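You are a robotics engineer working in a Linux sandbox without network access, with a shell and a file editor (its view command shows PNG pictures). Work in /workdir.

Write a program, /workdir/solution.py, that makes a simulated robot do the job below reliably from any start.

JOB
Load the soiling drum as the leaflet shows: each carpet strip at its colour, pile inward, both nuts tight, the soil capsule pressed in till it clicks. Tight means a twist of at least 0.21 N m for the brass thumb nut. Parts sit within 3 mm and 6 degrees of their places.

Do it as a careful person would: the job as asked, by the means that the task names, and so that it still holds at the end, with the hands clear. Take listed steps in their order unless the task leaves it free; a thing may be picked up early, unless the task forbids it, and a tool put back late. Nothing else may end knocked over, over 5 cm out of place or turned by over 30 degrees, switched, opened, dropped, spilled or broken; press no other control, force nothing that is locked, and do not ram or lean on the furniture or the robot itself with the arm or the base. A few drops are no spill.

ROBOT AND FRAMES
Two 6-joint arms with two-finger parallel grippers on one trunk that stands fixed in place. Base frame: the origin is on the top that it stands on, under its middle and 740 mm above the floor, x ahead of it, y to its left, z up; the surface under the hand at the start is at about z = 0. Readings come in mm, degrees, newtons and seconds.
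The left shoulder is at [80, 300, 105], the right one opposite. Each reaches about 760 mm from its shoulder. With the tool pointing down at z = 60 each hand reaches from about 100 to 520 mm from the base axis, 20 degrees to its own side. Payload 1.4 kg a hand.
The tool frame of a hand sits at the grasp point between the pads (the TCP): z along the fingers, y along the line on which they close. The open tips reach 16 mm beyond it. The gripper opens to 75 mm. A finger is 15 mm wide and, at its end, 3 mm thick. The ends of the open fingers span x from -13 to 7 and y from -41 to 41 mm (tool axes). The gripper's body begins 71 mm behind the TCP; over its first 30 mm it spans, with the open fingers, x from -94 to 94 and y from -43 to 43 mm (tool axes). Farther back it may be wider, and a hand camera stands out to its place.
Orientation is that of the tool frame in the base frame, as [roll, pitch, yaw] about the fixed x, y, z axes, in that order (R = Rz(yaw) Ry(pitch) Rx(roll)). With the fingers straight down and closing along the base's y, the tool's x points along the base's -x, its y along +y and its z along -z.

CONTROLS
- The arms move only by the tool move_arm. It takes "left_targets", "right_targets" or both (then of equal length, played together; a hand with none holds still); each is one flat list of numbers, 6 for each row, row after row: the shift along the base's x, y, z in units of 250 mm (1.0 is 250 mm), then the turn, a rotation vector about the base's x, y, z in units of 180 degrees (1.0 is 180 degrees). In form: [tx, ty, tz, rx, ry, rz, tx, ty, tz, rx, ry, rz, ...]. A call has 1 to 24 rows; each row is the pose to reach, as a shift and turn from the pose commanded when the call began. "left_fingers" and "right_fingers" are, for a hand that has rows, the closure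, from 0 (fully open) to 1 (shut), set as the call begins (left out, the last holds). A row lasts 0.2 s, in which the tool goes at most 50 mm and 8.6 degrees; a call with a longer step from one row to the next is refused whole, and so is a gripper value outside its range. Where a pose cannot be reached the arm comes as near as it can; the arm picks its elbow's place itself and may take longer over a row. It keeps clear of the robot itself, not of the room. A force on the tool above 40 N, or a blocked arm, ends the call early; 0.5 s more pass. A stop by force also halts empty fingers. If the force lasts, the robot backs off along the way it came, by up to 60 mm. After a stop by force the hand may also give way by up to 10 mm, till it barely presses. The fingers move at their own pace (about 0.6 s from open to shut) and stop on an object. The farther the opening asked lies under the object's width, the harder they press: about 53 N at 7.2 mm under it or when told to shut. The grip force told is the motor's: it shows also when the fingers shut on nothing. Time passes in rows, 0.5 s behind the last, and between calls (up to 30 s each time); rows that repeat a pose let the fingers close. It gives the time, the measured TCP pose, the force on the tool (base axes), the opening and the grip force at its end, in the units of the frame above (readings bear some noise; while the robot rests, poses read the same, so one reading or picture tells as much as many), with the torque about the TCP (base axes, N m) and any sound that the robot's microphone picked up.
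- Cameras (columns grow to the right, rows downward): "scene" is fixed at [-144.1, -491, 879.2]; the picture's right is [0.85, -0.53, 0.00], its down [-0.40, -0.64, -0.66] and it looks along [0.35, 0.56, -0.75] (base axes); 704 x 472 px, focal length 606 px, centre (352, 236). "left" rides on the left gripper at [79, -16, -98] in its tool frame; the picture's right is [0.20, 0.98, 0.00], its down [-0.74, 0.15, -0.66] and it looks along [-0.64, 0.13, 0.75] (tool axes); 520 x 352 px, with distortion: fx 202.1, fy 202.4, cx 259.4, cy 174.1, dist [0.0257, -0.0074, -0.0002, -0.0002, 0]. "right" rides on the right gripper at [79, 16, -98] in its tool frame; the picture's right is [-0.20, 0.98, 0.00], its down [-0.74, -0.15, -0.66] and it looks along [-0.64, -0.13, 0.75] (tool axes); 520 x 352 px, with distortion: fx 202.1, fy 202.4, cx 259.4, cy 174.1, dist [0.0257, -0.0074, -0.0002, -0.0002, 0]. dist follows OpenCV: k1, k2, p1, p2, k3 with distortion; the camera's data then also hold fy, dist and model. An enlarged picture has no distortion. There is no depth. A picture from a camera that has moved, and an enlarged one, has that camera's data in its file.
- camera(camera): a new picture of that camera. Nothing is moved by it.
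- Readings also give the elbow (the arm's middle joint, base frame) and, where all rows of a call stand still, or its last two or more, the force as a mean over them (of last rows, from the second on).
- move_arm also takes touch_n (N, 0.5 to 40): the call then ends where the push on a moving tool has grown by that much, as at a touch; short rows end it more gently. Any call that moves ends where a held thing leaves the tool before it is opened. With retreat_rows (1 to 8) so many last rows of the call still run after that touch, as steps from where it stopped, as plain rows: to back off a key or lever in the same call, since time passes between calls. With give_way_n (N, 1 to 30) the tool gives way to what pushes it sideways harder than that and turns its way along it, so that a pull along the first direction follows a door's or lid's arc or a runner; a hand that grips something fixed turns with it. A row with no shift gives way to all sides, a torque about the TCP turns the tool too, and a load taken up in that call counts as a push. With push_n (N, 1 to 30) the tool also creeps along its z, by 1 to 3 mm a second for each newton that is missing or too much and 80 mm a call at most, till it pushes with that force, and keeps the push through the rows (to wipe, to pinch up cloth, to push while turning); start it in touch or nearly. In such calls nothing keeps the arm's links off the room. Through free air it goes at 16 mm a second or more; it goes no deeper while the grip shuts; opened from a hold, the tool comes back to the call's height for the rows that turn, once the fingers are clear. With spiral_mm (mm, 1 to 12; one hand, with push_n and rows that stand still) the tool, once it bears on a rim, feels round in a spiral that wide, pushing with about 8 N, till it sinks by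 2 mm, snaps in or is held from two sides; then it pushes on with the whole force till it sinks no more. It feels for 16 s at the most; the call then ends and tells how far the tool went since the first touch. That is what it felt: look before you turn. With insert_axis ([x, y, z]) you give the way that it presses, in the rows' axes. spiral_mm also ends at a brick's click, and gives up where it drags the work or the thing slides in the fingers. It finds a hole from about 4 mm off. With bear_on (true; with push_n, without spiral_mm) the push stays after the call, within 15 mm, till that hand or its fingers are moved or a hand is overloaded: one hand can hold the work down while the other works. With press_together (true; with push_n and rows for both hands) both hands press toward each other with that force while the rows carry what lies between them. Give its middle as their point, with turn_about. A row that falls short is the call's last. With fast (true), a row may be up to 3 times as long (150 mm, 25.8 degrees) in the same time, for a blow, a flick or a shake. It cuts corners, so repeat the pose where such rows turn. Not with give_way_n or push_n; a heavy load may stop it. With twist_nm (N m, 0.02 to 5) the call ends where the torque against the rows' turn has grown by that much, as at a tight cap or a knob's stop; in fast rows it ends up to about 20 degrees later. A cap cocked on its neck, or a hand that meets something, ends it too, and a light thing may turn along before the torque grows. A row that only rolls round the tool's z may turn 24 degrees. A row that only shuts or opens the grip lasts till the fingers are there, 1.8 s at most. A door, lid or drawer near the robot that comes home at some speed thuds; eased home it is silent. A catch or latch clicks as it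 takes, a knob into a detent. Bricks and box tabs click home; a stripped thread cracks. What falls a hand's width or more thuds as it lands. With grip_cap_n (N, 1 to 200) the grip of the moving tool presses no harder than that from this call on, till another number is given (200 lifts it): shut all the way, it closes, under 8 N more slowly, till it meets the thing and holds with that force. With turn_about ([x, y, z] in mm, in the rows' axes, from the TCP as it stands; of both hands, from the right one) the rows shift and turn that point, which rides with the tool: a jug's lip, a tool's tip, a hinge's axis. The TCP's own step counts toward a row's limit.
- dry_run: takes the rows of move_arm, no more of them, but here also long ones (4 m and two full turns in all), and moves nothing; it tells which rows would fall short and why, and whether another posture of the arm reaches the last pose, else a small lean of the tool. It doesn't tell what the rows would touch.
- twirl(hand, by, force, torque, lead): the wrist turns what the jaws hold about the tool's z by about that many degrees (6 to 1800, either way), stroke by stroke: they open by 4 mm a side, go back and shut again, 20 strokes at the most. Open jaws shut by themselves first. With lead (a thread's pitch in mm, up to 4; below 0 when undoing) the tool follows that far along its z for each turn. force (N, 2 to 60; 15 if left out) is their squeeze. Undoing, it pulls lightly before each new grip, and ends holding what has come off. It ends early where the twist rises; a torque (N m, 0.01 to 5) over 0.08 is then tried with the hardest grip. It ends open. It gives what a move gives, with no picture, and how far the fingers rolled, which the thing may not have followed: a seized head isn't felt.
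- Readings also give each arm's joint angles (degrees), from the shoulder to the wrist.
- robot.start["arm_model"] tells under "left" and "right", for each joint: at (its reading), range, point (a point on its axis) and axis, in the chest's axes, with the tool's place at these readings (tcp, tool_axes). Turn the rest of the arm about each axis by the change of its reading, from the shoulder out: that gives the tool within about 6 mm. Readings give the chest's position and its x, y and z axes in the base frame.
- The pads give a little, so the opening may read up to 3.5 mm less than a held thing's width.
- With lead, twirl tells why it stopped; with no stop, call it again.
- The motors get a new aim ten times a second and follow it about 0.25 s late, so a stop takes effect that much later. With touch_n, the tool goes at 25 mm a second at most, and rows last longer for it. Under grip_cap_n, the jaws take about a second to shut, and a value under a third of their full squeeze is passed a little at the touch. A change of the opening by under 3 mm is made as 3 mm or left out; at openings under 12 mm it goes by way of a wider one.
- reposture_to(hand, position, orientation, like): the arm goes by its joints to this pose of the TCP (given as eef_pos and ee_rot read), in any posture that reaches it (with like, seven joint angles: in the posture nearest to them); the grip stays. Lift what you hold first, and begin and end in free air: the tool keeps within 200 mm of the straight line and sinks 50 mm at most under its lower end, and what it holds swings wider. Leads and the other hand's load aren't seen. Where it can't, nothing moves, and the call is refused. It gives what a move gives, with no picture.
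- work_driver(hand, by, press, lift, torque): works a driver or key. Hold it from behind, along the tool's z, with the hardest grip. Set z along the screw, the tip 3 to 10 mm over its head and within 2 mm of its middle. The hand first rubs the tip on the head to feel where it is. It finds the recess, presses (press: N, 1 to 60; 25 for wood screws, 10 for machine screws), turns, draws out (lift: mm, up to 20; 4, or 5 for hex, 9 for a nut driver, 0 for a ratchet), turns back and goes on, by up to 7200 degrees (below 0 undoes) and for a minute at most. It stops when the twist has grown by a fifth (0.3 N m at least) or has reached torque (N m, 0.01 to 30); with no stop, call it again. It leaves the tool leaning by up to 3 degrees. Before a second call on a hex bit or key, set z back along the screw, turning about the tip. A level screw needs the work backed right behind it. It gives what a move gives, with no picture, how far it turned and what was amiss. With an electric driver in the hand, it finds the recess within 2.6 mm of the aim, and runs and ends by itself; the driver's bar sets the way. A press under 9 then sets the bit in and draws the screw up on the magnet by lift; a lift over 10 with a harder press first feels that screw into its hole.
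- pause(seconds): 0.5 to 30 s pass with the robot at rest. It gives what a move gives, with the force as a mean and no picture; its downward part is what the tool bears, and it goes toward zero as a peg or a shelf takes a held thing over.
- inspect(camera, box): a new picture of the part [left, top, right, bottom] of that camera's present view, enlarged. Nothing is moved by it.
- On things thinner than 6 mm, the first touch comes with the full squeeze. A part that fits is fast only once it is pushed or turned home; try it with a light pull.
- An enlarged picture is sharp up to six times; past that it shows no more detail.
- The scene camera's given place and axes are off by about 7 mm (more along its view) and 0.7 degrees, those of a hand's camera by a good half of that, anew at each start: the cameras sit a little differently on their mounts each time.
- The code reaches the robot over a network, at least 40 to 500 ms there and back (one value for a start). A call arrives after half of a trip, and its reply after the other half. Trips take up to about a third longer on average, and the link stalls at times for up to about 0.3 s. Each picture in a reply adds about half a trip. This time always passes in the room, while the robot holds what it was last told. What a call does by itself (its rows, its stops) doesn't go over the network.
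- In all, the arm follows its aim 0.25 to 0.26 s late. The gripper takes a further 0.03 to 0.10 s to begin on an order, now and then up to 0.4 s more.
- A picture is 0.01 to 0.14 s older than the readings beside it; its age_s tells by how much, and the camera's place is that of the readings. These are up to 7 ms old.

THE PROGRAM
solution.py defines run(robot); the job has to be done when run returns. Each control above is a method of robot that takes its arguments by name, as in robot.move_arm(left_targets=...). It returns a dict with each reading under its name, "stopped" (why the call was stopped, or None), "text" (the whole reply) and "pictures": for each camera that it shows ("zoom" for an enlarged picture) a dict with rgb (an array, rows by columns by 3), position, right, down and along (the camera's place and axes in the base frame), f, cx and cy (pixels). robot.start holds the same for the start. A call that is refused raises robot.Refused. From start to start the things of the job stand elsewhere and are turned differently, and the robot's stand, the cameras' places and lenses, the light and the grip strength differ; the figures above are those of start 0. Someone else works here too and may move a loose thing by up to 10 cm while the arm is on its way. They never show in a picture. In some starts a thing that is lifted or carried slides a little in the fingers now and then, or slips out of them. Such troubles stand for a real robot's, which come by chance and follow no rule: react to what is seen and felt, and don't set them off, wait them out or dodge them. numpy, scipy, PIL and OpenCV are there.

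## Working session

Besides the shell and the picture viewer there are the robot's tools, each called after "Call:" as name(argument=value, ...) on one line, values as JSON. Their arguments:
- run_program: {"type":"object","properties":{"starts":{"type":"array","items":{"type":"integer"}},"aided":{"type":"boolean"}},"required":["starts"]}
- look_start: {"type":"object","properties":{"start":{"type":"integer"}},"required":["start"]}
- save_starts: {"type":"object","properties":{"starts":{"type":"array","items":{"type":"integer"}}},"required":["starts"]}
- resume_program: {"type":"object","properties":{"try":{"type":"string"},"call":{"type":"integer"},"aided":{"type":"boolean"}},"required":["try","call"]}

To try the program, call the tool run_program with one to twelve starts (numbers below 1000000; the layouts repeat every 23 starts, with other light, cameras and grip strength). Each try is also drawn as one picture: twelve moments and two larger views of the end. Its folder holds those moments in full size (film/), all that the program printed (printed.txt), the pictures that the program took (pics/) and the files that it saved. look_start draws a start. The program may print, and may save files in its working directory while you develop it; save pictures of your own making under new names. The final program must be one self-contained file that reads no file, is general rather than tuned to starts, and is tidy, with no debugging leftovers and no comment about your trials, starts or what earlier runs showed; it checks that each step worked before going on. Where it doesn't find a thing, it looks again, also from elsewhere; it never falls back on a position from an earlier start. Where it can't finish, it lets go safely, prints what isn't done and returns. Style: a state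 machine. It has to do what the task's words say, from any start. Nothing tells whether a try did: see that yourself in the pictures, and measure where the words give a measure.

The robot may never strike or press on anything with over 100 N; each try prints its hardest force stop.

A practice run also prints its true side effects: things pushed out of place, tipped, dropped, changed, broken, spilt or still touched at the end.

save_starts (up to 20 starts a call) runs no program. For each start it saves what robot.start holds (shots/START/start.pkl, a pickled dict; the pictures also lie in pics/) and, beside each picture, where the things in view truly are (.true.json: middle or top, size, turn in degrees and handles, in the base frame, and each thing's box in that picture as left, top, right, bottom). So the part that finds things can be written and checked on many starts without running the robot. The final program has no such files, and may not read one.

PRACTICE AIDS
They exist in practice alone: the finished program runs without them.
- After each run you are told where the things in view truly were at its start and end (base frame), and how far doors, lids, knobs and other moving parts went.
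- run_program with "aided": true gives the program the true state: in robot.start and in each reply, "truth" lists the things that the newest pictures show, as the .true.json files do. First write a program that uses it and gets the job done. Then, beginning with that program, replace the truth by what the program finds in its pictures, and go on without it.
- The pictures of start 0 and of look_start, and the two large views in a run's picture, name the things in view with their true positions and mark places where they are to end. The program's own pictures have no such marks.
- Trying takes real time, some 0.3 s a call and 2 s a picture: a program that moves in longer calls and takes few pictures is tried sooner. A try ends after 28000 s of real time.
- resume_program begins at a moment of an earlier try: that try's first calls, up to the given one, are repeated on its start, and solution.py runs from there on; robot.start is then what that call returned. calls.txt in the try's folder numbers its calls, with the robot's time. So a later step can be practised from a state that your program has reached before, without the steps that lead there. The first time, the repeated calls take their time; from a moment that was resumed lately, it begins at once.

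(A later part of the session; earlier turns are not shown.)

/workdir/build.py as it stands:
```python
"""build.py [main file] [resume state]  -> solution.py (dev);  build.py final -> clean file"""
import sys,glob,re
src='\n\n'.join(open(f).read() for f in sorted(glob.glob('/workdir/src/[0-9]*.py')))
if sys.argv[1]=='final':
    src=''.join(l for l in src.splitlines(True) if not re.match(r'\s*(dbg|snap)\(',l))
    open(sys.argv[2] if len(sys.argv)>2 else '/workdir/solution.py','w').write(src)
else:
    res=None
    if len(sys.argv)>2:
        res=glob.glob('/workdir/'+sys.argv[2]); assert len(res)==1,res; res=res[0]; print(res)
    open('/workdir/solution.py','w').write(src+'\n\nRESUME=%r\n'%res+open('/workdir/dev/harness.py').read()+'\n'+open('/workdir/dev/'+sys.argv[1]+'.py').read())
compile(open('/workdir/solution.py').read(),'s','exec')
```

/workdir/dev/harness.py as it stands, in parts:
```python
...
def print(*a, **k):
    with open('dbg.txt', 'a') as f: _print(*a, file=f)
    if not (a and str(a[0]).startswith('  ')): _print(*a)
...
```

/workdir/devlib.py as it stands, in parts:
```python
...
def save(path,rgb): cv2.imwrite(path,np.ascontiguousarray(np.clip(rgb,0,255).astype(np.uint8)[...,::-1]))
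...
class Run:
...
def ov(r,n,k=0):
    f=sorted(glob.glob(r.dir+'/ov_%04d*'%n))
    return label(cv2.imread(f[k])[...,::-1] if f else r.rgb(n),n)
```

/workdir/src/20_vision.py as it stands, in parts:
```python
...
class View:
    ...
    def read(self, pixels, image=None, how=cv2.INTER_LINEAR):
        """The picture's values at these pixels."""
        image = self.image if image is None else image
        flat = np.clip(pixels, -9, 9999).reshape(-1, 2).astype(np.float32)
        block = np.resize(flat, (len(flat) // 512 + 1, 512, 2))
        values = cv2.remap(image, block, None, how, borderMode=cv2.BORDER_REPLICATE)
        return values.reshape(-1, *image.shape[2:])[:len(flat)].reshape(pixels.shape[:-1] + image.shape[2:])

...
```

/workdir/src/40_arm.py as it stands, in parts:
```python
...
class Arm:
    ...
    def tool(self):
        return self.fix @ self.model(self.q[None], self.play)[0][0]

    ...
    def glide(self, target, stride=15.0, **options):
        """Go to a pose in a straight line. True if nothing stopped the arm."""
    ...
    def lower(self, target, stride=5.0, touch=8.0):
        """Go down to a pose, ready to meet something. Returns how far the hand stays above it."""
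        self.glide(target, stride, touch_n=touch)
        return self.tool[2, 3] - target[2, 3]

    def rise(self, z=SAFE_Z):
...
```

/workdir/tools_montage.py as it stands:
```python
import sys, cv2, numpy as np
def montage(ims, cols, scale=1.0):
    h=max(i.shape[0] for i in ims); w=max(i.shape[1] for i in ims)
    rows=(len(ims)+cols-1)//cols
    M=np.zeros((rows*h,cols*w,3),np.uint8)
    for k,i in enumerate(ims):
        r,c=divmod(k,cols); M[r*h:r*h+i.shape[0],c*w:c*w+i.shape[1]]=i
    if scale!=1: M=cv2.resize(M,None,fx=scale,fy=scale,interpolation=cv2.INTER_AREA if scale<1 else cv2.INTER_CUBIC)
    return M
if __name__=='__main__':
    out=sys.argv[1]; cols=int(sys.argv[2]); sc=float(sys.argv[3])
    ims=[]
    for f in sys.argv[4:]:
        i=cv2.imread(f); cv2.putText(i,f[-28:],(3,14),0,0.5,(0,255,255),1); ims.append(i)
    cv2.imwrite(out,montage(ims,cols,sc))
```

```bash
cd /workdir && cat src/50_bench.py src/52_strip.py src/54_loose.py src/60_job.py
```

```text
# ---------------------------------------------------------------- the bench

# Viewpoints: swing toward the other arm, radius, height, lean.
SCANS = [(45, 180, 190, 16), (5, 180, 190, 16), (80, 180, 190, 16), (-35, 180, 190, 16),
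         (60, 140, 150, 5), (10, 140, 150, 5), (-35, 260, 200, 22), (20, 280, 200, 22), (60, 280, 200, 22)]
PARKED = (0, 180, 200, 20)

# Postures over the drum that calibrate an arm: roll, distance short of the middle, height, lean.
POSTURES = {"left": [(0, 20, 190, 12), (-70, 0, 180, 10), (30, -50, 165, 8), (80, 0, 175, 8), (0, 80, 160, 10)],
            "right": [(0, 110, 180, 20), (-50, 40, 160, 22), (50, 40, 160, 22), (0, 30, 160, 24)]}


# Corners of a finger in the tool frame: x, its thickness there, z.
GRIPPER = [(6, 4, 16), (-8, 4, 16), (6, 13, -24), (-36, 13, -26), (-62, 16, -39), (6, 20, -60), (-94, 20, -65)]


class Bench(Rig):
    """The robot with what it knows of the drum."""

    def __init__(self, robot):
        super().__init__(robot)
        self.drum = None
        self.rack = None

    def park(self, arm):
        arm.rise()
        target = arm.eased(arm.station(*PARKED))
        if norm(gap(arm.tool, target)[:3]) > 40:
            arm.travel(target)

    def take_over(self, arm):
        """Get the other arm out of this one's way."""
        self.park(self.right if arm is self.left else self.left)

    def clearance(self, arm, T, opening):
        """How far the gripper at T stays from the drum, the rack, the mast and the arm's own foot."""
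        points = [(x, way * (opening / 2 + thick), z) for way in (-1, 1) for x, thick, z in GRIPPER]
        points = apply(T, np.vstack([points, arm.mount[:3, 3] + grid((-14, 14), (-14, 14), (-14, 14))]))
        posts = [(self.drum[:3, 3], FLANGE_R + 2, 135), (arm.foot, 60, 170), (np.zeros(3), 55, 60), (np.zeros(3), 30, 400)]
        posts += [(apply(self.rack @ place, (0, 0, 0)), 45, 35) for places in RACK.values() for place in places]
        return min(np.maximum(norm(points[:, :2] - middle[:2], axis=1) - radius, points[:, 2] - top).min()
                   for middle, radius, top in posts)

    def scan(self, arm, toward=None):
        """Pictures from one viewpoint after another, beginning with those that face this point."""
        stations = [arm.eased(arm.station(*station)) for station in SCANS]
        if toward is not None:
            stations.sort(key=lambda T: norm(apply(T, (0, 0, 250))[:2] - toward[:2]))
        arm.rise()
        for station in stations:
            arm.travel(station)
            yield arm.look()

    def find_fingers(self, arm):
        for inward in (60, 20, 85):
            arm.travel(arm.station(inward, 170, 150, 5))
            if arm.find_fingers():
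                return self.park(arm)
        raise Trouble("the %s fingers are not seen clearly" % arm.side)

    def find_drum(self):
        for view in self.scan(self.left):
            T = find_drum(view)
            if T is not None:
                dbg('found', P6(T))
                self.drum = at(z=-T[2, 3]) @ upright(T)
                self.left.sighted(self.drum @ inv(T) @ view.T, False)
                return
        raise Trouble("the drum is not found")

    def sight_drum(self, arm, learn=False):
        """Look at the drum and correct the arm's pose by it. Returns the view."""
        for wide in (not arm.sightings, True):
            view = arm.look(apply(self.drum, spokes(12) * (FLANGE_R + (40 if wide else 10)) + UP * FLANGE_Z))
            start = self.drum
            if wide:
                start = search(view, drum_shape, around(self.drum, 4, 40, 40, 20, span(4, 4)), 4)
            fit = Fit([(view, drum_shape)], self.drum, (20, 20, 20, 4, 4, 4), (6, 3, 1.5, 0.8, 0.5), start)
            dbg('drum', arm.side, gap(self.drum, fit.T), fit.hits, round(fit.share, 2), round(fit.doubt((0, 0, 78)), 2))
            if fit.hits > 70 and fit.share > 0.45:
                view.T = self.drum @ inv(fit.T) @ view.T
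                arm.sighted(view.T, learn)
                return view
        raise Trouble("the drum is not seen clearly")

    def calibrate(self, arm):
        middle = self.drum[:3, 3]
        azimuth = arm.azimuth(middle)
        views = []
        for roll, back, z, lean in POSTURES[arm.side]:
            arm.travel(arm.eased(arm.leaned(middle - back * heading(azimuth) + UP * z, azimuth + roll, lean)))
            views.append(self.sight_drum(arm, True))
        dbg(arm.terms)
        return views

    def find_studs(self, views):
        """The marks repeat after a third of a turn; the studs tell which way the drum stands."""
        fits = [Fit([(view, studs_shape) for view in views], self.drum @ rz(a), [0.3] * 6, (1.5, 1))
                for a in (0, 120, 240)]
        dbg('studs', [fit.hits for fit in fits])
        self.drum = self.drum @ rz(120 * np.argmax([fit.hits for fit in fits]))

    def find_rack(self):
        for view in self.scan(self.left):
            rack = find_rack(view)
            if rack is not None:
                self.rack = upright(rack)
                return
        raise Trouble("the strips are not found")
# ---------------------------------------------------------------- the parts

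def pinch(point, yaw, lean, depth=12.0):
    """The tool pose that pinches this point, heading yaw, the fingers leaning forward."""
    return pose(point) @ rz(yaw) @ ry(-lean) @ FINGERS_DOWN @ at(z=-depth)


class Part:
    """Something to be found, picked up, put in its place and checked."""

    name = ""
    widths = (0, 0)

    def __init__(self, bench, arm):
        self.bench, self.arm = bench, arm
        self.lying = None
        self.held = None
        self.picked_at = None

    @property
    def carried(self):
        return self.arm.tool @ self.held

    def in_hand(self):
        return self.held is not None and self.widths[0] < self.arm.width < self.widths[1]

    def take(self, grasp, force=200.0):
        """Come down on the part with this grasp, given in its own frame, and shut the fingers."""
        arm, target = self.arm, self.lying @ grasp
        arm.settle(at(z=16) @ target, 1.5, 2)
        if arm.lower(target) > 5:
            raise Trouble("the fingers met something")
        arm.settle(target, 1.2, 2)
        arm.grip(0, force)
        dbg('take', self.name, arm.width, gap(target, arm.tool))
        self.held, self.picked_at = inv(grasp), arm.tool
        if not self.in_hand():
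            raise Trouble("the grip missed")

    def let_go(self, spread=8.0):
        self.arm.grip(self.arm.width + spread)
        self.held = None


class Strip(Part):
    widths = (7.5, 12.5)
    LEAN = 15.0

    def __init__(self, bench, colour, index):
        super().__init__(bench, bench.left)
        self.name = "%s strip %d" % (colour, index + 1)
        self.colour, self.index = colour, index
        azimuth = self.arm.azimuth(bench.drum[:3, 3])
        slots = [bench.drum @ rz(a + 60 * (colour == "red")) @ at(SLOT_R, 0, FLOOR_Z + STRIP_LENGTH) @ rz(180)
                 for a in (0, 120, 240)]
        self.slot = sorted(slots, key=lambda T: -T[:3, 1] @ heading(azimuth))[index]
        way = np.sign(self.slot[:3, 1] @ heading(azimuth))
        self.grasp = pinch((4, 0, -8), 90 * way, self.LEAN)

    def find(self):
        bench, arm = self.bench, self.arm
        if bench.rack is None:
            bench.find_rack()
        places = sorted((bench.rack @ T for T in RACK[self.colour]), key=lambda T: -norm(T[:3, 3] - arm.foot))
        guess = places[self.index]
        azimuth = arm.azimuth(guess[:3, 3])
        for turn in (0, 25, -25):
            yaw = azimuth + wrap(bearing(guess[:3, 0]) - azimuth, 180) + turn
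            arm.travel(arm.eased(pinch(guess[:3, 3] + UP * 62, yaw, 10)))
            if turn == 0:
                arm.grip(32)
            view = arm.look(apply(guess, grid((-20, 20), (-45, 45), (-40, 10))))
            start = search(view, strip_face_shape, around(guess, 1.5, 9, 12, 0, span(4, 4)), 1.5)
            fit = Fit([(view, strip_face_shape)], guess, (5, 5, 0.5, 1, 1.5, 3), (2, 1, 0.6), start)
            dbg('strip', P6(inv(guess) @ fit.T), fit.share, pile_colour(view, fit.T))
            if fit.share > 0.6 and pile_colour(view, fit.T) == self.colour:
                self.lying = upright(fit.T)
                return
        raise Trouble("it is not in the rack")

    def pick(self):
        arm = self.arm
        arm.travel(arm.eased(at(z=40) @ self.lying @ self.grasp))
        self.take(self.grasp)
        arm.shift(UP * 40)
        arm.rise(185)

    def over(self, z, aside=(0, 0)):
        """The tool pose that has the strip's foot at the height z over its slot."""
        strip = self.slot @ at(*aside, z - FLOOR_Z)
        return self.arm.eased(strip @ inv(self.held), apply(strip, -UP * STRIP_LENGTH), 1.5)

    def measure(self):
        """See how the strip sits in the fingers."""
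        arm, guess = self.arm, self.arm.tool @ inv(self.grasp)
        view = arm.look(apply(self.carried, grid((-10, 20), (-33, 33), (-94, 5)))).tints()
        poses = around(self.carried, 1.5, 0, 6, 9, rolls=span(12, 1), pitches=span(2, 1))
        start = search(view, strip_edge_shape, poses, 1.0)
        fit = Fit([(view, strip_edge_shape)], guess, (0.5, 2, 3, 4, 1.5, 0.5), (2, 1, 0.5), start, 4)
        dbg('held', P6(inv(guess) @ fit.T), apply(inv(guess) @ fit.T, (0, 0, -86)), round(fit.share, 2), arm.width)
        if fit.share > 0.45:
            self.held = inv(arm.tool) @ fit.T

    def enter(self):
        """Set the strip's foot into the mouth of its slot. True if it went in."""
        arm = self.arm
        arm.glide(self.over(GUIDE_Z + 8))
        arm.settle(self.over(GUIDE_Z + 5), 0.6, 3)
        dbg('aim', P6(inv(self.slot) @ self.carried @ at(z=-86)))
        lag = arm.lower(self.over(GUIDE_Z - 7), 3, 6)
        dbg('lag', lag, arm.force)
        if lag > 3.5:
            now = arm.tool
            for aside in ((1.5, 0), (0, 1.8), (-1.5, 0), (0, -1.8)):
                arm.glide(self.over(GUIDE_Z - 4, aside))
                dbg('wiggle', P6(inv(self.slot) @ self.carried @ at(z=-86)), arm.force)
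                if arm.tool[2, 3] < now[2, 3] - 2:
                    break
            lag = arm.lower(self.over(GUIDE_Z - 9), 3, 6)
            dbg('lag', lag, arm.force)
        return lag < 3.5

    def place(self):
        arm = self.arm
        arm.travel(arm.raised(arm.tool, 222), self.over(STUD_TOP + 10))
        for _ in range(4):
            arm.glide(self.over(GUIDE_Z + 16))
            self.bench.sight_drum(arm, True)
            self.measure()
            if self.enter():
                break
        else:
            raise Trouble("it does not enter its slot")
        tip_over_foot = apply(inv(self.held), UP * FINGERTIP)[2] + STRIP_LENGTH
        for z in (45, max(FLOOR_Z + 1.5, COLLAR_Z + 0.5 - tip_over_foot)):
            lag = arm.lower(self.over(z))
            dbg('down', z, lag, arm.force)
            if lag > 6:
                raise Trouble("it sticks in its slot")
        self.let_go()
        arm.shift(UP * 45)

    def check(self):
        view = self.bench.sight_drum(self.arm)
        view = self.arm.look(apply(self.slot, grid((-15, 20), (-35, 35), (-10, 10))))
        fit = Fit([(view.tints(), strip_top_shape)], self.slot, (0.7, 0.7, 4, 0.3, 0.3, 0.5), (3, 1.5, 0.8), contrast=4)
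        off = inv(self.slot) @ fit.T
        dbg('check', P6(off), fit.share, pile_colour(view, fit.T))
        self.arm.rise()
        return fit.share > 0.5 and norm(off[:3, 3]) < 4
class LoosePart(Part):
    """A part that lies anywhere on the top, and may be moved while the hand is on its way."""

    shape = None
    size = 0.0
    level = 0.0
    yaws = (0,)
    opening = FULL_OPENING
    force = 200.0

    def spots(self, view):
        """Places in this view where the part may be."""
        raise NotImplementedError

    def grasps(self):
        """Tool poses that grip the part where it lies, the better ones first."""
        raise NotImplementedError

    def extent(self, T, margin):
        return apply(T, grid(*[(-self.size - margin, self.size + margin)] * 2, (0,)))

    def fit(self, view, guess, reach, yaws):
        step = max(1.5, reach / 10)
        start = search(view, self.shape, around(guess, step, reach, reach, 0, yaws), step)
        fit = Fit([(view, self.shape)], start, (5, 5, 2, 0.7, 0.7, 5), (2 * step, 2, 1, 0.7))
        dbg('fit', self.name, P6(fit.T), P6(inv(guess) @ fit.T)[:3], fit.hits, round(fit.share, 2))
        return upright(fit.T) if fit.share > 0.55 and fit.hits > 30 else None

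    def spot_in(self, arm, view):
        """The part's pose, if it is at one of the likely places of this view."""
        for spot in self.spots(view)[:3]:
            if norm(spot[:2] - self.bench.drum[:2, 3]) > FLANGE_R:
                guess = at(spot[0], spot[1], self.level)
                found = self.fit(arm.look(self.extent(guess, 30)), guess, 20, self.yaws)
                if found is not None:
                    return found
        return None

    def find(self):
        self.arm.grip(FULL_OPENING)
        for view in self.bench.scan(self.arm, None if self.lying is None else self.lying[:3, 3]):
            found = self.spot_in(self.arm, view)
            if found is not None:
                self.lying = found
                return
        raise Trouble("it is not found")

    def choose_grasp(self):
        best, room = None, 0.0
        for T in self.grasps():
            if self.arm.reaches(T, at(z=18) @ T, margin=3):
                clearance = min(20.0, self.bench.clearance(self.arm, T, self.opening))
                if clearance > room:
                    best, room = T, clearance
                if room == 20.0:
                    break
        if best is None:
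            raise Trouble("it cannot be gripped where it lies")
        return inv(self.lying) @ best

    def pick(self):
        arm = self.arm
        grasp = self.choose_grasp()
        arm.travel(arm.raised(self.lying @ grasp, SAFE_Z))
        arm.grip(self.opening)
        for height, reach in ((55, 15), (25, 5)):
            arm.glide(arm.eased(at(z=height) @ self.lying @ grasp), 20)
            found = self.fit(arm.look(self.extent(self.lying, reach + 8)), self.lying, reach, (0,))
            if found is None:
                raise Trouble("it is no longer where it was")
            self.lying = found
        self.take(grasp, self.force)
        arm.shift(UP * 18)

    def carry_over(self, target):
        """Take the part to a place at the drum, above the studs."""
        self.arm.rise(SAFE_Z + 5)
        self.arm.travel(self.arm.eased(target @ inv(self.held), target[:3, 3]))


def middles(patches):
    return [patch.mean(0) for patch in sorted(patches, key=len, reverse=True)]


class Tumbler(LoosePart):
    name = "tumbler"
    widths = (38, 47)
    shape = staticmethod(tumbler_shape)
    size = 30.0
    yaws = span(56, 8)
    opening = 62.0
    LEAN = 23.0

    def spots(self, view):
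        return middles(blobs(view, merged(colour_mask(view, "yellow", 0.5), 9), TUMBLER_Z, 750, 3500))

    def grasps(self):
        """Across two of the upper balls."""
        for turn, lean in ((0, self.LEAN), (0, 10), (180, self.LEAN), (180, 10), (0, 0), (180, 0)):
            for yaw in (60, 180, 300):
                yield self.lying @ pinch(7.25 * heading(yaw) + UP * BALLS[0, 2], yaw + turn, lean, 10)

    def place(self):
        arm, drum = self.arm, self.bench.drum
        # The fingers' corners need the room between the piles, and the camera has to miss the studs.
        yaw = min((30, 150, 210, 330), key=lambda a: abs(wrap(bearing(drum[:3, 0]) + a - arm.azimuth(drum[:3, 3]))))
        above = drum @ pinch(7 * heading(yaw) + UP * (STUD_TOP + 40), yaw, self.LEAN, 10)
        arm.rise(SAFE_Z + 10)
        arm.travel(arm.eased(above, apply(above, UP * 10)))
        self.bench.sight_drum(arm)
        lowest = apply(above @ self.held, BALLS)[:, 2].min() - BALL_R
        arm.settle(arm.eased(at(z=FLANGE_Z - lowest) @ above))
        arm.settle(at(z=45 - lowest) @ above)
        lag = arm.lower(at(z=FLOOR_Z + 4 - lowest) @ above, touch=4)
        dbg('lag', lag, arm.force)
        arm.look()
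        if lag > 14:
            raise Trouble("it does not go down into the drum")
        self.let_go(5)
        arm.shift(UP * 50)
        arm.rise()

    def check(self):
        arm, drum = self.arm, self.bench.drum
        self.bench.sight_drum(arm)
        guess = drum @ at(z=FLOOR_Z)
        found = self.fit(arm.look(self.extent(guess, 20)), guess, 22, self.yaws)
        return found is not None


class Ring(LoosePart):
    name = "seal ring"
    widths = (5, 12.5)
    shape = staticmethod(ring_shape)
    size = RING_OUTER
    opening = 34.0

    def spots(self, view):
        """The centres of circles through the orange patches."""
        found = []
        for patch in sorted(blobs(view, colour_mask(view, "orange", 0.6), 8, 900, 15000), key=len, reverse=True):
            xy = patch[:, :2]
            x, y, rest = np.linalg.lstsq(np.c_[2 * xy, np.ones(len(xy))], (xy ** 2).sum(1), rcond=None)[0]
            if 55 ** 2 < rest + x * x + y * y < 95 ** 2:
                found.append(np.array([x, y, 0]))
        return found

    def grasps(self):
        """By the wall, with the ring to the left of the fingers."""
        middle = self.lying[:3, 3]
        for lean, roll in grid((0, 10, 20, 30), (-55, -70, -40, -85, -25, -10, 10, 30)):
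            yaw = self.arm.azimuth(middle) + roll
            yield pinch(middle + (RING_INNER + RING_OUTER) / 2 * heading(yaw - 90) + UP * 8, yaw, lean)

    def measure(self):
        arm = self.arm
        view = arm.look()
        start = search(view, ring_shape, around(self.carried, 1.5, 4, 4, 6, (0,), span(4, 2), span(4, 2)), 1.5)
        fit = Fit([(view, ring_shape)], self.carried, (3, 3, 3, 3, 3, 0.1), (3, 2, 1, 0.7), start)
        dbg('held', P6(inv(self.carried) @ fit.T), round(fit.share, 2), fit.doubt(), arm.width)
        if fit.share > 0.4:
            self.held = inv(arm.tool) @ fit.T

    def over(self, z, aside=(0, 0)):
        """The tool pose that has the ring round the drum's axis at the height z."""
        drum = self.bench.drum
        side = min((0, 180), key=lambda a: norm(apply(drum, 70 * heading(a)) - self.arm.foot))
        ring = drum @ at(*aside, z) @ rz(side - bearing(inv(self.held)[:3, 3]))
        return self.arm.eased(ring @ inv(self.held), ring[:3, 3], 1.5)

    def place(self):
        arm = self.arm
        arm.rise(SAFE_Z + 5)
        arm.travel(self.over(STUD_TOP + 18))
        self.bench.sight_drum(arm)
        self.measure()
        arm.settle(self.over(STUD_TOP + 8))
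        arm.settle(self.over(97))
        self.bench.sight_drum(arm)
        self.measure()
        arm.settle(self.over(COLLAR_Z + 5), 0.6, 3)
        dbg('aim', P6(inv(self.bench.drum) @ self.carried))
        lag = arm.lower(self.over(FLANGE_Z - 2), 3, 6)
        dbg('lag', lag, arm.force)
        self.measure()
        self.let_go(6)
        arm.shift(UP * 45)

    def check(self):
        arm = self.arm
        arm.rise()
        middle = self.bench.drum[:3, 3]
        arm.travel(arm.eased(arm.leaned(middle + UP * 170, arm.azimuth(middle), 10)))
        view = self.bench.sight_drum(arm)
        seat = self.bench.drum @ at(z=FLANGE_Z)
        fit = Fit([(view, ring_shape)], seat, (4, 4, 3, 3, 3, 0.1), (5, 3, 1.5, 0.8))
        off = inv(seat) @ fit.T
        dbg('check', P6(off), fit.share)
        return fit.share > 0.5 and norm(off[:3, 3]) < 2 and tilt_of(off) < 1


class Lid(LoosePart):
    name = "lid"
    widths = (29, 37)
    shape = staticmethod(lid_shape)
    size = 85.0
    opening = 56.0
    LEAN = 25.0

    def spots(self, view):
        return middles(blobs(view, dark_mask(view), KNOB_TOP / 2, 650, 2200))

    def fit(self, view, guess, reach, yaws):
        knob = search(view, knob_shape, around(guess, 1.5, reach, reach), 1.5)
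        knob = Fit([(view, knob_shape)], knob, (5, 5, 1, 0.3, 0.3, 0.1), (3, 2, 1))
        if knob.share < 0.6:
            return None
        turns = span(90, 1) if reach >= 20 else span(4, 1)
        start = search(view, holes_shape, around(knob.T, 1.5, 3, 3, 0, turns), 1.0)
        fit = Fit([(view, lid_shape)], start, (5, 5, 2, 0.7, 0.7, 3), (3, 2, 1, 0.7), contrast=5)
        dbg('fit', self.name, P6(fit.T), P6(inv(guess) @ fit.T)[:3], fit.hits, round(fit.share, 2), knob.share)
        return upright(fit.T) if fit.share > 0.5 else None

    def grasps(self):
        """By the knob, turned so that the arm reaches the drum and the camera sees both holes there."""
        drum = self.bench.drum
        toward = wrap(self.arm.azimuth(drum[:3, 3]) - bearing(drum[:3, 0]), 180)
        for roll, turn in grid((20, 10, 0, 30), (0, 180)):
            yield self.lying @ pinch(UP * (KNOB_TOP - 11), toward - roll * np.sign(toward) + turn, self.LEAN)

    def measure(self):
        arm = self.arm
        view = arm.look(apply(self.carried, grid((-20, 20), (-105, 105), (0,))))
        start = search(view, holes_shape, around(self.carried, 1.5, 3, 3, 4, span(3, 1), span(2, 2), span(4, 2)), 1.0)
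        fit = Fit([(view, lid_shape)], self.carried, (2, 2, 3, 2, 2, 2), (2, 1, 0.7), start, 5)
        dbg('held', P6(inv(self.carried) @ fit.T), round(fit.share, 2), fit.doubt((0, 86, 0)), fit.doubt((0, -86, 0)), arm.width)
        if fit.share > 0.4:
            self.held = inv(arm.tool) @ fit.T

    def over(self, z, aside=(0, 0), turn=0.0):
        drum = self.bench.drum
        lids = [drum @ at(*aside, z) @ rz(a + turn) for a in (0, 180)]
        lid = min(lids, key=lambda T: (T @ inv(self.held))[:3, 0] @ heading(self.arm.azimuth(drum[:3, 3])))
        return self.arm.eased(lid @ inv(self.held), lid[:3, 3], 1.5)

    def place(self):
        arm = self.arm
        self.measure()
        arm.rise(SAFE_Z + 15)
        arm.travel(self.over(STUD_TOP + 18))
        self.bench.sight_drum(arm)
        self.measure()
        arm.glide(self.over(STUD_TOP + 8))
        self.bench.sight_drum(arm)
        self.measure()
        arm.settle(self.over(STUD_TOP + 4), 0.6, 3)
        dbg('aim', P6(inv(self.bench.drum) @ self.carried))
        lag = arm.lower(self.over(STUD_TOP - 10), 3, 6)
        dbg('lag', lag, arm.force)
        self.measure()
        if lag > 4:
            raise Trouble("it does not go over the studs")
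        lag = arm.lower(self.over(FLANGE_Z + RING_HEIGHT - 2), 4, 6)
        dbg('lag', lag, arm.force)
        self.measure()
        self.let_go(14)
        arm.shift(UP * 30)

    def check(self):
        arm = self.arm
        arm.rise()
        self.bench.sight_drum(arm)
        return True
# ---------------------------------------------------------------- the state machine

class Job:
    """Each state is a method that does its step and names the next state."""

    TRIES = 5

    def __init__(self, robot):
        self.bench = Bench(robot)
        self.parts = None
        self.failures = 0
        self.state = "wake"

    @property
    def part(self):
        return self.parts[0]

    def step(self):
        snap(self, self.state)
        dbg('==', self.state, self.part.name if self.parts else '')
        try:
            self.state = getattr(self, self.state)()
        except Trouble as trouble:
            print("%s, %s: %s" % (self.part.name if self.parts else "bench", self.state, trouble))
            self.failures += 1
            self.state = "end" if self.state == "stop" else "recover" if self.failures < self.TRIES else "stop"

    def wake(self):
        bench = self.bench
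        for arm in (bench.left, bench.right):
            bench.park(arm)
        for arm in (bench.left, bench.right):
            bench.find_fingers(arm)
        return "survey"

    def survey(self):
        bench = self.bench
        bench.find_drum()
        bench.find_studs(bench.calibrate(bench.left))
        self.parts = [Strip(bench, colour, i) for colour in ("cream", "red") for i in range(3)]
        return "find"

    def find(self):
        self.bench.take_over(self.part.arm)
        self.part.find()
        return "pick"

    def pick(self):
        self.part.pick()
        return "place"

    def place(self):
        self.part.place()
        return "check"

    def check(self):
        if not self.part.check():
            raise Trouble("it is not in its place")
        self.parts.pop(0)
        self.failures = 0
        return "find" if self.parts else "stop"

    def recover(self):
        return "stop"

    def stop(self):
        for arm in (self.bench.left, self.bench.right):
            self.bench.park(arm)
        return "end"


def run(robot):
    job = Job(robot)
    while job.state != "end":
        job.step()
```

```bash
cd /workdir && ls runs/009_start2/state* | tail -5; python3 build.py m3 'runs/009_start2/state_0187_stop*'
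```

```text
runs/009_start2/state_0163_find.pkl
runs/009_start2/state_0166_pick.pkl
runs/009_start2/state_0172_place.pkl
runs/009_start2/state_0184_check.pkl
runs/009_start2/state_0187_stop.pkl
/workdir/runs/009_start2/state_0187_stop.pkl
```

Call:
resume_program(try="009_start2", call=187)

```text
start 2: the program ran to its end; ended at 405 s after 42 calls; force stops 0; side effects: so tumbler is still touched; picture: runs/011_start2/film.png
truly, at the start (base frame, mm): cream carpet strip middle [312.0, 285.0, 48.0], turned -90.0 degrees; red carpet strip middle [312.0, 375.0, 48.0], turned -90.0 degrees; cream carpet strip middle [358.0, 285.0, 48.0], turned -90.0 degrees; red carpet strip middle [358.0, 375.0, 48.0], turned -90.0 degrees; cream carpet strip middle [404.0, 285.0, 48.0], turned -90.0 degrees; red carpet strip middle [404.0, 375.0, 48.0], turned -90.0 degrees; studded tumbler middle [121.0, -130.0, 19.0], turned -123.0 degrees; orange seal ring middle [265.0, 565.0, 8.0], turned -104.0 degrees; clear drum lid middle [367.0, -151.0, 17.0], turned -89.0 degrees; brass thumb nut middle [157.0, 48.0, 10.0], turned -60.0 degrees; brass thumb nut middle [207.0, -136.0, 10.0], turned -109.0 degrees; soil capsule middle [240.0, 440.0, 34.0], turned -90.0 degrees; notebook middle [575.0, -370.0, 7.0], turned -86.0 degrees; soiling drum middle [295.0, 110.0, 61.0], turned -90.0 degrees; leaflet middle [585.0, 111.0, 133.0], turned -90.0 degrees
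truly, at the end (base frame, mm): cream carpet strip middle [269.0, 66.0, 49.0], turned 150.0 degrees; red carpet strip middle [244.0, 111.0, 49.0], turned 90.0 degrees; cream carpet strip middle [270.0, 154.0, 49.0], turned 30.0 degrees; red carpet strip middle [321.0, 66.0, 49.0], turned -150.0 degrees; cream carpet strip middle [346.0, 110.0, 49.0], turned -90.0 degrees; red carpet strip middle [320.0, 154.0, 49.0], turned -30.0 degrees; studded tumbler middle [249.0, -287.0, 182.0], turned -163.0 degrees; orange seal ring middle [265.0, 565.0, 8.0], turned -104.0 degrees; clear drum lid middle [367.0, -151.0, 17.0], turned -89.0 degrees; brass thumb nut middle [157.0, 48.0, 10.0], turned -60.0 degrees; brass thumb nut middle [207.0, -136.0, 10.0], turned -109.0 degrees; soil capsule middle [240.0, 440.0, 34.0], turned -90.0 degrees; soiling drum middle [295.0, 110.0, 61.0], turned -90.0 degrees; notebook middle [575.0, -370.0, 7.0], turned -86.0 degrees; leaflet middle [585.0, 111.0, 133.0], turned -90.0 degrees
tumbler, place: it does not go down into the drum
real 105 s cpu 3 s calls 229 robot 405 s
```

```bash
cd /workdir && cat runs/011_start2/dbg.txt; ls runs/011_start2 runs/011_start2/pics | head -120; cat devlib.py
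```

```text
  [190 346s] drum right [-2.06 24.41 10.32  2.67  0.58  1.06] 188 0.81 0.26
  [192 350s] drum right [-1.45  1.16 -0.21  0.18  0.44 -0.08] 185 0.94 0.18
  [194 354s] drum right [-1.77  0.11  0.52 -0.01 -0.03  0.06] 206 0.96 0.13
  [196 357s] drum right [ 0.54 -0.18  0.12  0.09  0.15 -0.04] 188 0.96 0.13
  [196 357s] [-1.34  0.29  0.72  1.06  0.54 -1.04 -7.67 -4.34  1.42 -0.66 -0.84 -0.48  0.08 -0.07 -0.04  0.06 -0.27 -0.05  0.   -0.02  0.02 -0.13 -0.1   0.   -0.    0.01  0.04 -0.01]
  [196 357s] == find tumbler
  [204 367s] fit tumbler [ 109.95 -137.54   -0.39   -0.21    0.32  -19.48] [ 0.96  5.68 -0.39] 47 0.9
  [204 367s] == pick tumbler
  [208 374s] fit tumbler [ 111.86 -138.49    0.04   -0.39    0.03  -19.91] [ 2.13 -0.26  0.43] 57 0.98
  [210 376s] fit tumbler [ 111.41 -138.58    0.29   -0.56    0.01  -20.02] [-0.39 -0.24  0.25] 46 0.94
  [215 383s] take tumbler 42.0 [ 0.25  0.98  0.19  0.36 -0.04  0.32]
  [216 384s] == place tumbler
  [219 389s] drum right [ 1.51 -0.32  1.    0.19 -0.05  0.01] 131 0.83 0.34
   [226] stopped: stopped in row 3 (right hand): the force on the tool changed by as much as was asked; the commanded pose now lies on the row's line, as far along as the tool got
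   [226] stopped in row 3 (right hand): the force on the tool changed by as much as was asked; the commanded pose now lies on the row's line, as far along as the tool got
  [226 399s] lag 29.65855843680491 [-0.2 -0.6 -1.7]
tumbler, place: it does not go down into the drum
  [227 399s] == recover tumbler
  [227 399s] == stop tumbler
real 105 s cpu 3 s calls 229 robot 405 s
runs/011_start2:
calls.txt
dbg.txt
film
film.png
log.pkl
ov_0190_0001.jpg
ov_0192_0002.jpg
ov_0194_0003.jpg
ov_0196_0004.jpg
ov_0204_0005.jpg
ov_0208_0006.jpg
ov_0210_0007.jpg
ov_0219_0008.jpg
pics
printed.txt
solution.py
state_0196_find.pkl
state_0204_pick.pkl
state_0216_place.pkl
state_0227_recover.pkl
state_0227_stop.pkl

runs/011_start2/pics:
227_zoom.json
227_zoom.png
229_zoom.json
229_zoom.png
231_zoom.json
231_zoom.png
234_zoom.json
234_zoom.png
237_right.json
237_right.png
239_right.json
239_right.png
241_right.json
241_right.png
242_zoom.json
242_zoom.png
246_zoom.json
246_zoom.png
249_zoom.json
249_zoom.png
258_zoom.json
258_zoom.png
267_right.json
267_right.png
import glob, pickle, sys, os
def source(parts=None):
    return '\n\n'.join(open(f).read() for f in sorted(glob.glob('/workdir/src/[0-9]*.py')))
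exec(compile(source(),'core','exec'),globals())
np.set_printoptions(precision=2,suppress=True,linewidth=170)
from tools_montage import montage
def save(path,rgb): cv2.imwrite(path,np.ascontiguousarray(np.clip(rgb,0,255).astype(np.uint8)[...,::-1]))
def draw(view,outline=None,sc=2,col=(0,255,0),im=None,gain=1,pts=None):
    if im is None: im=cv2.resize(np.clip(view.image*gain,0,255).astype(np.uint8),None,fx=sc,fy=sc,interpolation=cv2.INTER_CUBIC)
    P=outline[:,:3] if outline is not None else pts
    if P is not None:
      for u in view.project(P):
        if np.abs(u).max()<2000: cv2.circle(im,tuple(np.round(((u+.5)*sc-.5)*16).astype(int)),14,col,-1,cv2.LINE_AA,4)
    return im
def show(view,shape,T,**k): return draw(view,placed(T,shape(apply(inv(T),view.eye))),**k)
class Run:
    def __init__(s,name):
        s.dir=glob.glob('/workdir/runs/'+name+'*')[0]; s.log=pickle.load(open(s.dir+'/log.pkl','rb'))
        s.meta={e[1]:e for e in s.log if e[0]=='view'}
        files=sorted(f for f in glob.glob(s.dir+'/pics/*.png') if not os.path.basename(f).startswith('000'))
        ns=[e[1] for e in s.log if e[0]=='call' and e[2] in('camera','inspect')]
        s.files=dict(zip(ns[::-1],files[::-1]))
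    def rgb(s,n): return cv2.imread(s.files[n])[...,::-1]
    def view(s,n):
        e=s.meta[n]; return View(dict(e[3],rgb=s.rgb(n)),e[2])
    def reply(s,n): return [e for e in s.log if e[0]=='call' and e[1]<=n and 'left_width' in e[4]][-1][4]
def dbg(*a): print(*a)
def P6(T): return np.r_[T[:3, 3], turn_of(T)]
def label(im,t):
    im=np.ascontiguousarray(im); cv2.putText(im,str(t),(3,14),0,0.5,(255,255,0),1); return im
def ov(r,n,k=0):
    f=sorted(glob.glob(r.dir+'/ov_%04d*'%n))
    return label(cv2.imread(f[k])[...,::-1] if f else r.rgb(n),n)
```

View /workdir/runs/011_start2/film.png

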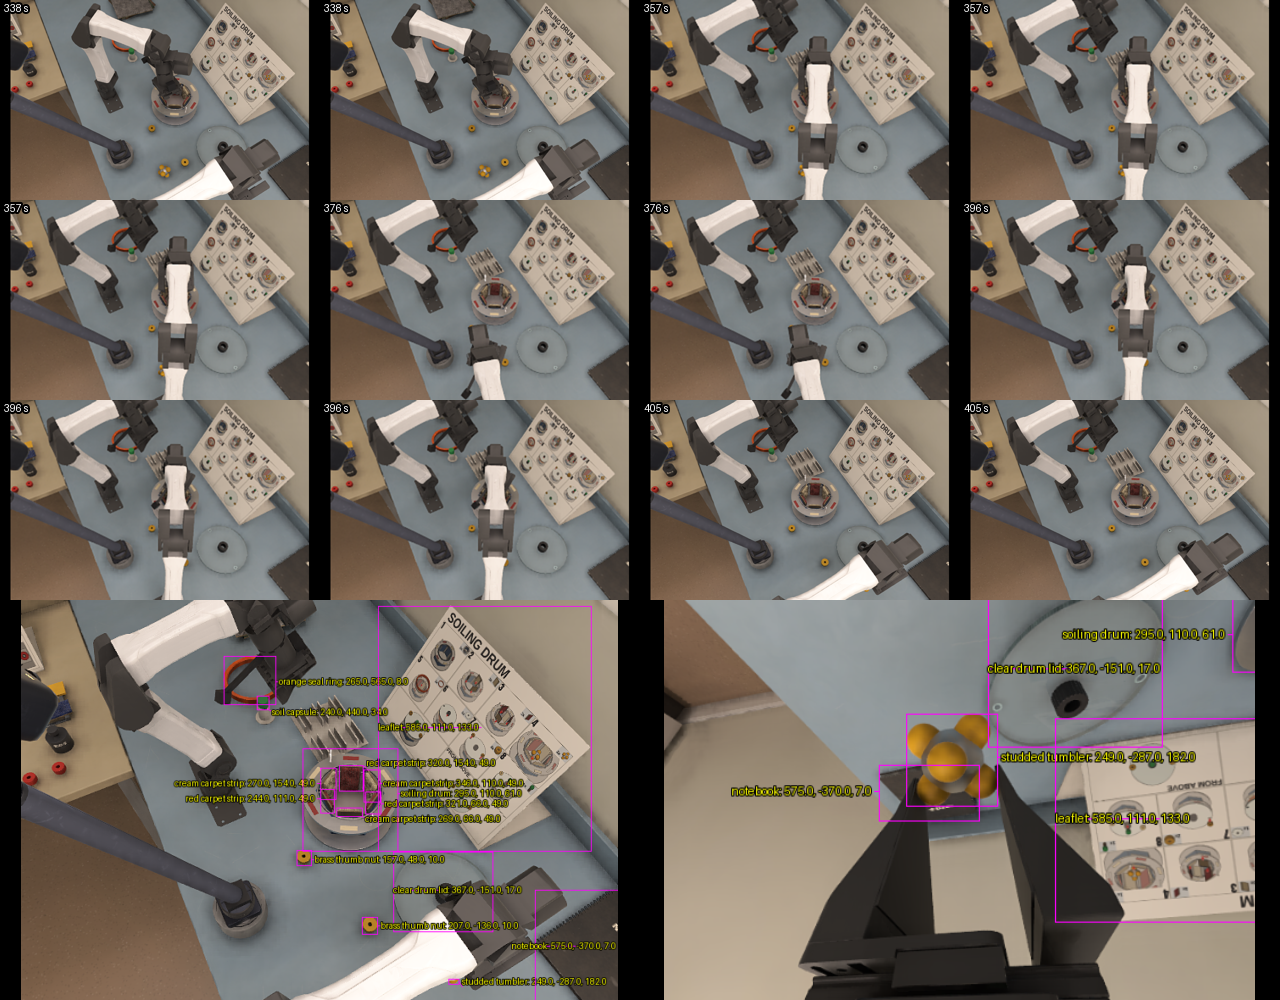

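```bash
cd /workdir && cat > t6.py <<'E'
from devlib import *
r=Run('011_start2')
for e in r.log:
    if e[0]=='call' and e[1]>=216 and e[2]=='move_arm': print(e[1],len(e[3].get('right_targets',[]))//6,e[4]['t'],e[4]['right_eef_pos'],e[4]['right_ee_rot'],e[4]['right_wrist_force'],e[4]['right_width'])
ims=[ov(r,n) for n in (204,210,219,227)]
save('v/a.png',np.vstack([np.hstack(ims[:2]),np.hstack(ims[2:])]))
E
rm -f v/a.png; python3 t6.py
```

```text
216 3 384.2 [116.8, -124.3, 57.2] [177.3, 23.4, -139.7] [0.6, 0.1, -2.3] 42.0
217 7 386.4 [118.3, -127.2, 175.9] [177.2, 23.5, -139.7] [0.2, -1.5, -2.2] 42.0
218 10 389.1 [292.5, 118.1, 177.0] [176.7, 24.5, -152.1] [-1.2, -2.5, -1.9] 42.0
220 5 391.2 [294.4, 115.2, 119.9] [177.4, 23.3, -152.1] [-1.6, -2.6, -3.9] 42.0
221 2 392.4 [295.3, 117.2, 124.5] [176.9, 24.0, -152.3] [0.5, 1.3, -1.5] 42.0
222 4 393.9 [294.3, 116.0, 90.6] [176.3, 23.8, -152.5] [0.9, 1.7, -1.4] 42.0
223 2 395.0 [294.7, 116.4, 90.9] [176.5, 24.1, -152.5] [-0.7, 1.2, -1.6] 42.0
224 2 396.2 [294.3, 118.7, 94.4] [176.2, 24.5, -152.5] [-0.8, -1.4, -3.0] 42.0
225 2 397.3 [294.4, 118.8, 94.8] [176.5, 24.5, -152.4] [0.4, -1.2, -2.1] 42.0
226 9 398.6 [293.7, 117.1, 86.5] [176.9, 23.9, -152.2] [-0.2, -0.6, -1.7] 42.0
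228 6 400.9 [296.2, 117.6, 169.1] [176.4, 24.5, -152.1] [-1.2, -0.9, -2.7] 42.0
229 17 405.1 [257.0, -288.4, 204.0] [178.1, 21.1, -179.7] [0.2, 0.7, -1.2] 42.0Traceback (most recent call last):
  File "/workdir/t6.py", line 6, in <module>
    save('v/a.png',np.vstack([np.hstack(ims[:2]),np.hstack(ims[2:])]))
                                                 ~~~~~~~~~^^^^^^^^^
    return _nx.concatenate(arrs, 1, dtype=dtype, casting=casting)
           ~~~~~~~~~~~~~~~^^^^^^^^^^^^^^^^^^^^^^^^^^^^^^^^^^^^^^^
ValueError: all the input array dimensions except for the concatenation axis must match exactly, but along dimension 0, the array at index 0 has size 353 and the array at index 1 has size 352
```

View /workdir/v/a.png

```text
The path /workdir/v/a.png does not exist. Please provide a valid path.
```

```bash
cd /workdir && cat >> devlib.py <<'E'
def sheet(ims,cols=2,size=(520,352),path='v/a.png'):
    ims=[cv2.resize(np.ascontiguousarray(np.clip(i,0,255).astype(np.uint8)),size) for i in ims]
    while len(ims)%cols: ims.append(np.zeros_like(ims[0]))
    save(path,np.vstack([np.hstack(ims[i:i+cols]) for i in range(0,len(ims),cols)]))
def moves(r,side,a=0,b=1e9):
    for e in r.log:
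        if e[0]=='call' and a<=e[1]<=b and side+'_width' in e[4] and e[2] not in('camera','inspect'):
            print(e[1],e[2][:5],len(e[3].get(side+'_targets',[]))//6,e[4]['t'],e[4][side+'_eef_pos'],e[4][side+'_ee_rot'],e[4][side+'_wrist_force'],e[4][side+'_torque'],e[4][side+'_width'],(e[4]['stopped'] or '')[:40])
E
cat > t6.py <<'E'
from devlib import *
r=Run('011_start2')
sheet([ov(r,n) for n in (204,210,219,227)])
E
rm -f v/a.png; python3 t6.py
```

```text
(no output)
```

View /workdir/v/a.png

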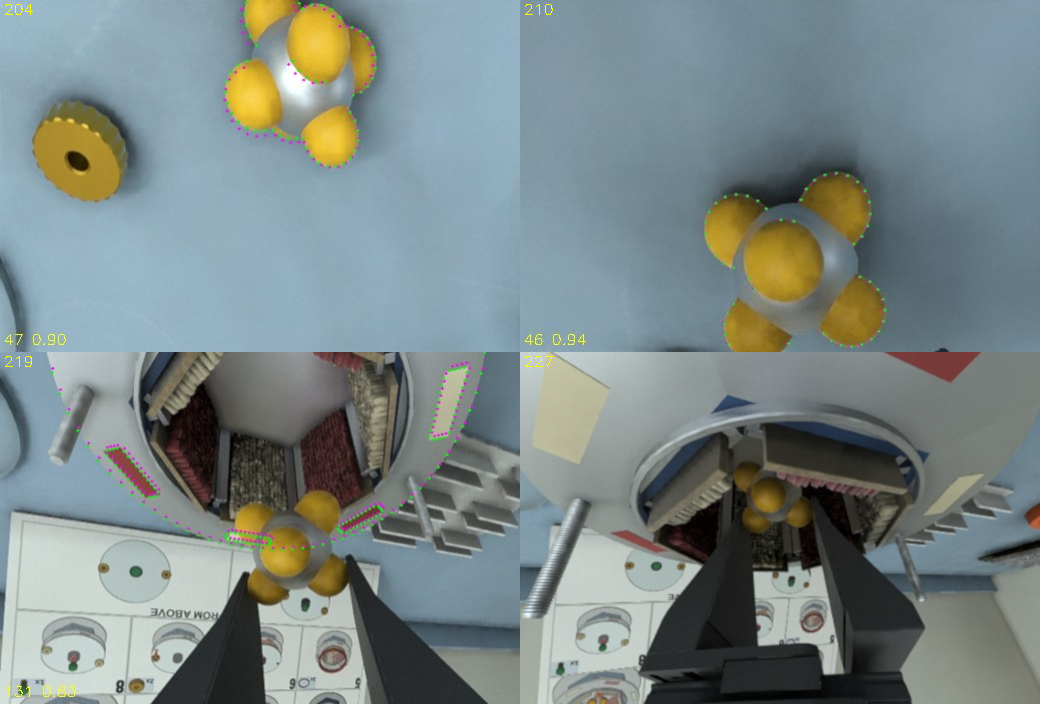

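```bash
cd /workdir && python3 - <<'E'
import re
p='src/40_arm.py'; s=open(p).read()
s=s.replace('''        self.glide(target, stride, touch_n=touch)
        return self.tool[2, 3] - target[2, 3]
''','''        for attempt in range(4):
            before = self.tool[2, 3]
            # The joints' friction can pass for a touch, but then the hand gets further at the next attempt.
            if self.glide(target, stride, touch_n=touch) or (attempt and before - self.tool[2, 3] < 2):
                break
            if self.tool[2, 3] - target[2, 3] < 2:
                break
        return self.tool[2, 3] - target[2, 3]
''')
open(p,'w').write(s)
p='src/54_loose.py'; s=open(p).read()
s=s.replace("@ above, touch=4)","@ above)")
open(p,'w').write(s)
E
python3 build.py all 'runs/011_start2/state_0216_place*'; cat runs/011_start2/calls.txt | sed -n '214,218p' | cut -c1-150
```

```text
/workdir/runs/011_start2/state_0216_place.pkl
214 380.9 s move_arm
215 382.9 s move_arm
216 384.2 s move_arm
217 386.4 s move_arm
218 389.1 s move_arm
```

Call:
resume_program(try="011_start2", call=216)

```text
start 2: the program ran to its end; ended at 408 s after 15 calls; force stops 0; side effects: none; picture: runs/012_start2/film.png
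truly, at the start (base frame, mm): cream carpet strip middle [312.0, 285.0, 48.0], turned -90.0 degrees; red carpet strip middle [312.0, 375.0, 48.0], turned -90.0 degrees; cream carpet strip middle [358.0, 285.0, 48.0], turned -90.0 degrees; red carpet strip middle [358.0, 375.0, 48.0], turned -90.0 degrees; cream carpet strip middle [404.0, 285.0, 48.0], turned -90.0 degrees; red carpet strip middle [404.0, 375.0, 48.0], turned -90.0 degrees; studded tumbler middle [121.0, -130.0, 19.0], turned -123.0 degrees; orange seal ring middle [265.0, 565.0, 8.0], turned -104.0 degrees; clear drum lid middle [367.0, -151.0, 17.0], turned -89.0 degrees; brass thumb nut middle [157.0, 48.0, 10.0], turned -60.0 degrees; brass thumb nut middle [207.0, -136.0, 10.0], turned -109.0 degrees; soil capsule middle [240.0, 440.0, 34.0], turned -90.0 degrees; notebook middle [575.0, -370.0, 7.0], turned -86.0 degrees; soiling drum middle [295.0, 110.0, 61.0], turned -90.0 degrees; leaflet middle [585.0, 111.0, 133.0], turned -90.0 degrees
truly, at the end (base frame, mm): cream carpet strip middle [269.0, 66.0, 49.0], turned 150.0 degrees; red carpet strip middle [244.0, 111.0, 49.0], turned 90.0 degrees; cream carpet strip middle [270.0, 154.0, 49.0], turned 30.0 degrees; red carpet strip middle [321.0, 66.0, 49.0], turned -150.0 degrees; cream carpet strip middle [346.0, 110.0, 49.0], turned -90.0 degrees; red carpet strip middle [320.0, 154.0, 49.0], turned -30.0 degrees; studded tumbler middle [293.0, 110.0, 25.0], turned -135.0 degrees; orange seal ring middle [265.0, 565.0, 8.0], turned -104.0 degrees; clear drum lid middle [367.0, -151.0, 17.0], turned -89.0 degrees; brass thumb nut middle [157.0, 48.0, 10.0], turned -60.0 degrees; brass thumb nut middle [207.0, -136.0, 10.0], turned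 -109.0 degrees; soil capsule middle [240.0, 440.0, 34.0], turned -90.0 degrees; soiling drum middle [295.0, 110.0, 61.0], turned -90.0 degrees; notebook middle [575.0, -370.0, 7.0], turned -86.0 degrees; leaflet middle [585.0, 111.0, 133.0], turned -90.0 degrees
tumbler, check: it is not in its place
real 39 s cpu 1 s calls 231 robot 408 s
```

```bash
cd /workdir && cat runs/012_start2/dbg.txt | cut -c1-200; cat > t6.py <<'E'
from devlib import *
r=Run('012_start2')
ns=sorted(r.files)[-3:]
sheet([ov(r,n) for n in ns],3)
moves(r,'right',216)
E
rm -f v/a.png; python3 t6.py
```

```text
  [216 0s] == place tumbler
  [219 389s] drum right [0.73 0.19 1.18 0.2  0.08 0.09] 126 0.8 0.35
  [224 398s] lag 2.508254587233779 [ 1.   0.4 -1. ]
  [228 403s] == check tumbler
  [229 403s] drum right [-0.89 -0.08 -0.86 -0.03  0.09  0.09] 152 0.97 0.35
  [230 403s] fit tumbler [304.78 104.78   4.18  -0.11  -0.05  26.05] [12.5   7.08 -1.82] 13 0.27
tumbler, check: it is not in its place
  [230 403s] == recover tumbler
  [230 403s] == stop tumbler
real 39 s cpu 1 s calls 231 robot 408 s
217 move_ 7 386.4 [118.3, -127.1, 176.0] [177.2, 23.5, -139.7] [0.3, 0.3, -2.9] [0.03, -0.01, -0.01] 42.0 
218 move_ 10 389.1 [293.4, 119.1, 176.1] [176.5, 24.5, -152.1] [-0.9, -2.3, -3.1] [0.03, -0.05, -0.02] 42.0 
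220 move_ 5 391.3 [293.3, 114.9, 121.0] [177.5, 23.1, -152.2] [-0.5, 1.5, -1.2] [0.02, -0.01, -0.02] 42.0 
221 move_ 2 392.4 [293.9, 116.0, 124.3] [176.9, 23.8, -152.1] [-1.3, 0.2, -2.5] [-0.01, 0.02, 0.01] 42.0 
222 move_ 2 393.6 [294.9, 117.0, 125.0] [176.6, 24.1, -152.2] [-0.1, 0.1, -0.6] [-0.02, -0.04, -0.02] 42.0 
223 move_ 4 395.1 [293.9, 118.0, 92.3] [176.6, 24.2, -152.2] [2.1, 1.8, -1.4] [0.03, -0.02, 0.03] 42.0 
224 move_ 9 397.6 [293.3, 118.6, 59.6] [176.5, 24.4, -152.2] [1.0, 0.4, -1.0] [0.0, -0.01, 0.0] 42.0 
226 move_ 5 399.9 [294.1, 121.0, 63.6] [175.8, 24.6, -152.4] [0.4, -1.2, -0.1] [0.0, 0.02, 0.02] 47.0 
227 move_ 5 401.7 [294.9, 121.0, 115.1] [175.4, 25.1, -152.5] [0.9, 0.0, -0.2] [0.02, 0.03, 0.0] 47.0 
228 move_ 4 403.2 [295.0, 118.7, 170.8] [175.3, 25.3, -152.6] [-0.8, -0.6, -0.9] [0.01, 0.01, 0.0] 47.0 
231 move_ 17 408.2 [259.7, -289.7, 198.5] [178.3, 20.8, -179.8] [-2.1, 0.2, -2.2] [-0.04, 0.05, 0.0] 47.0 
```

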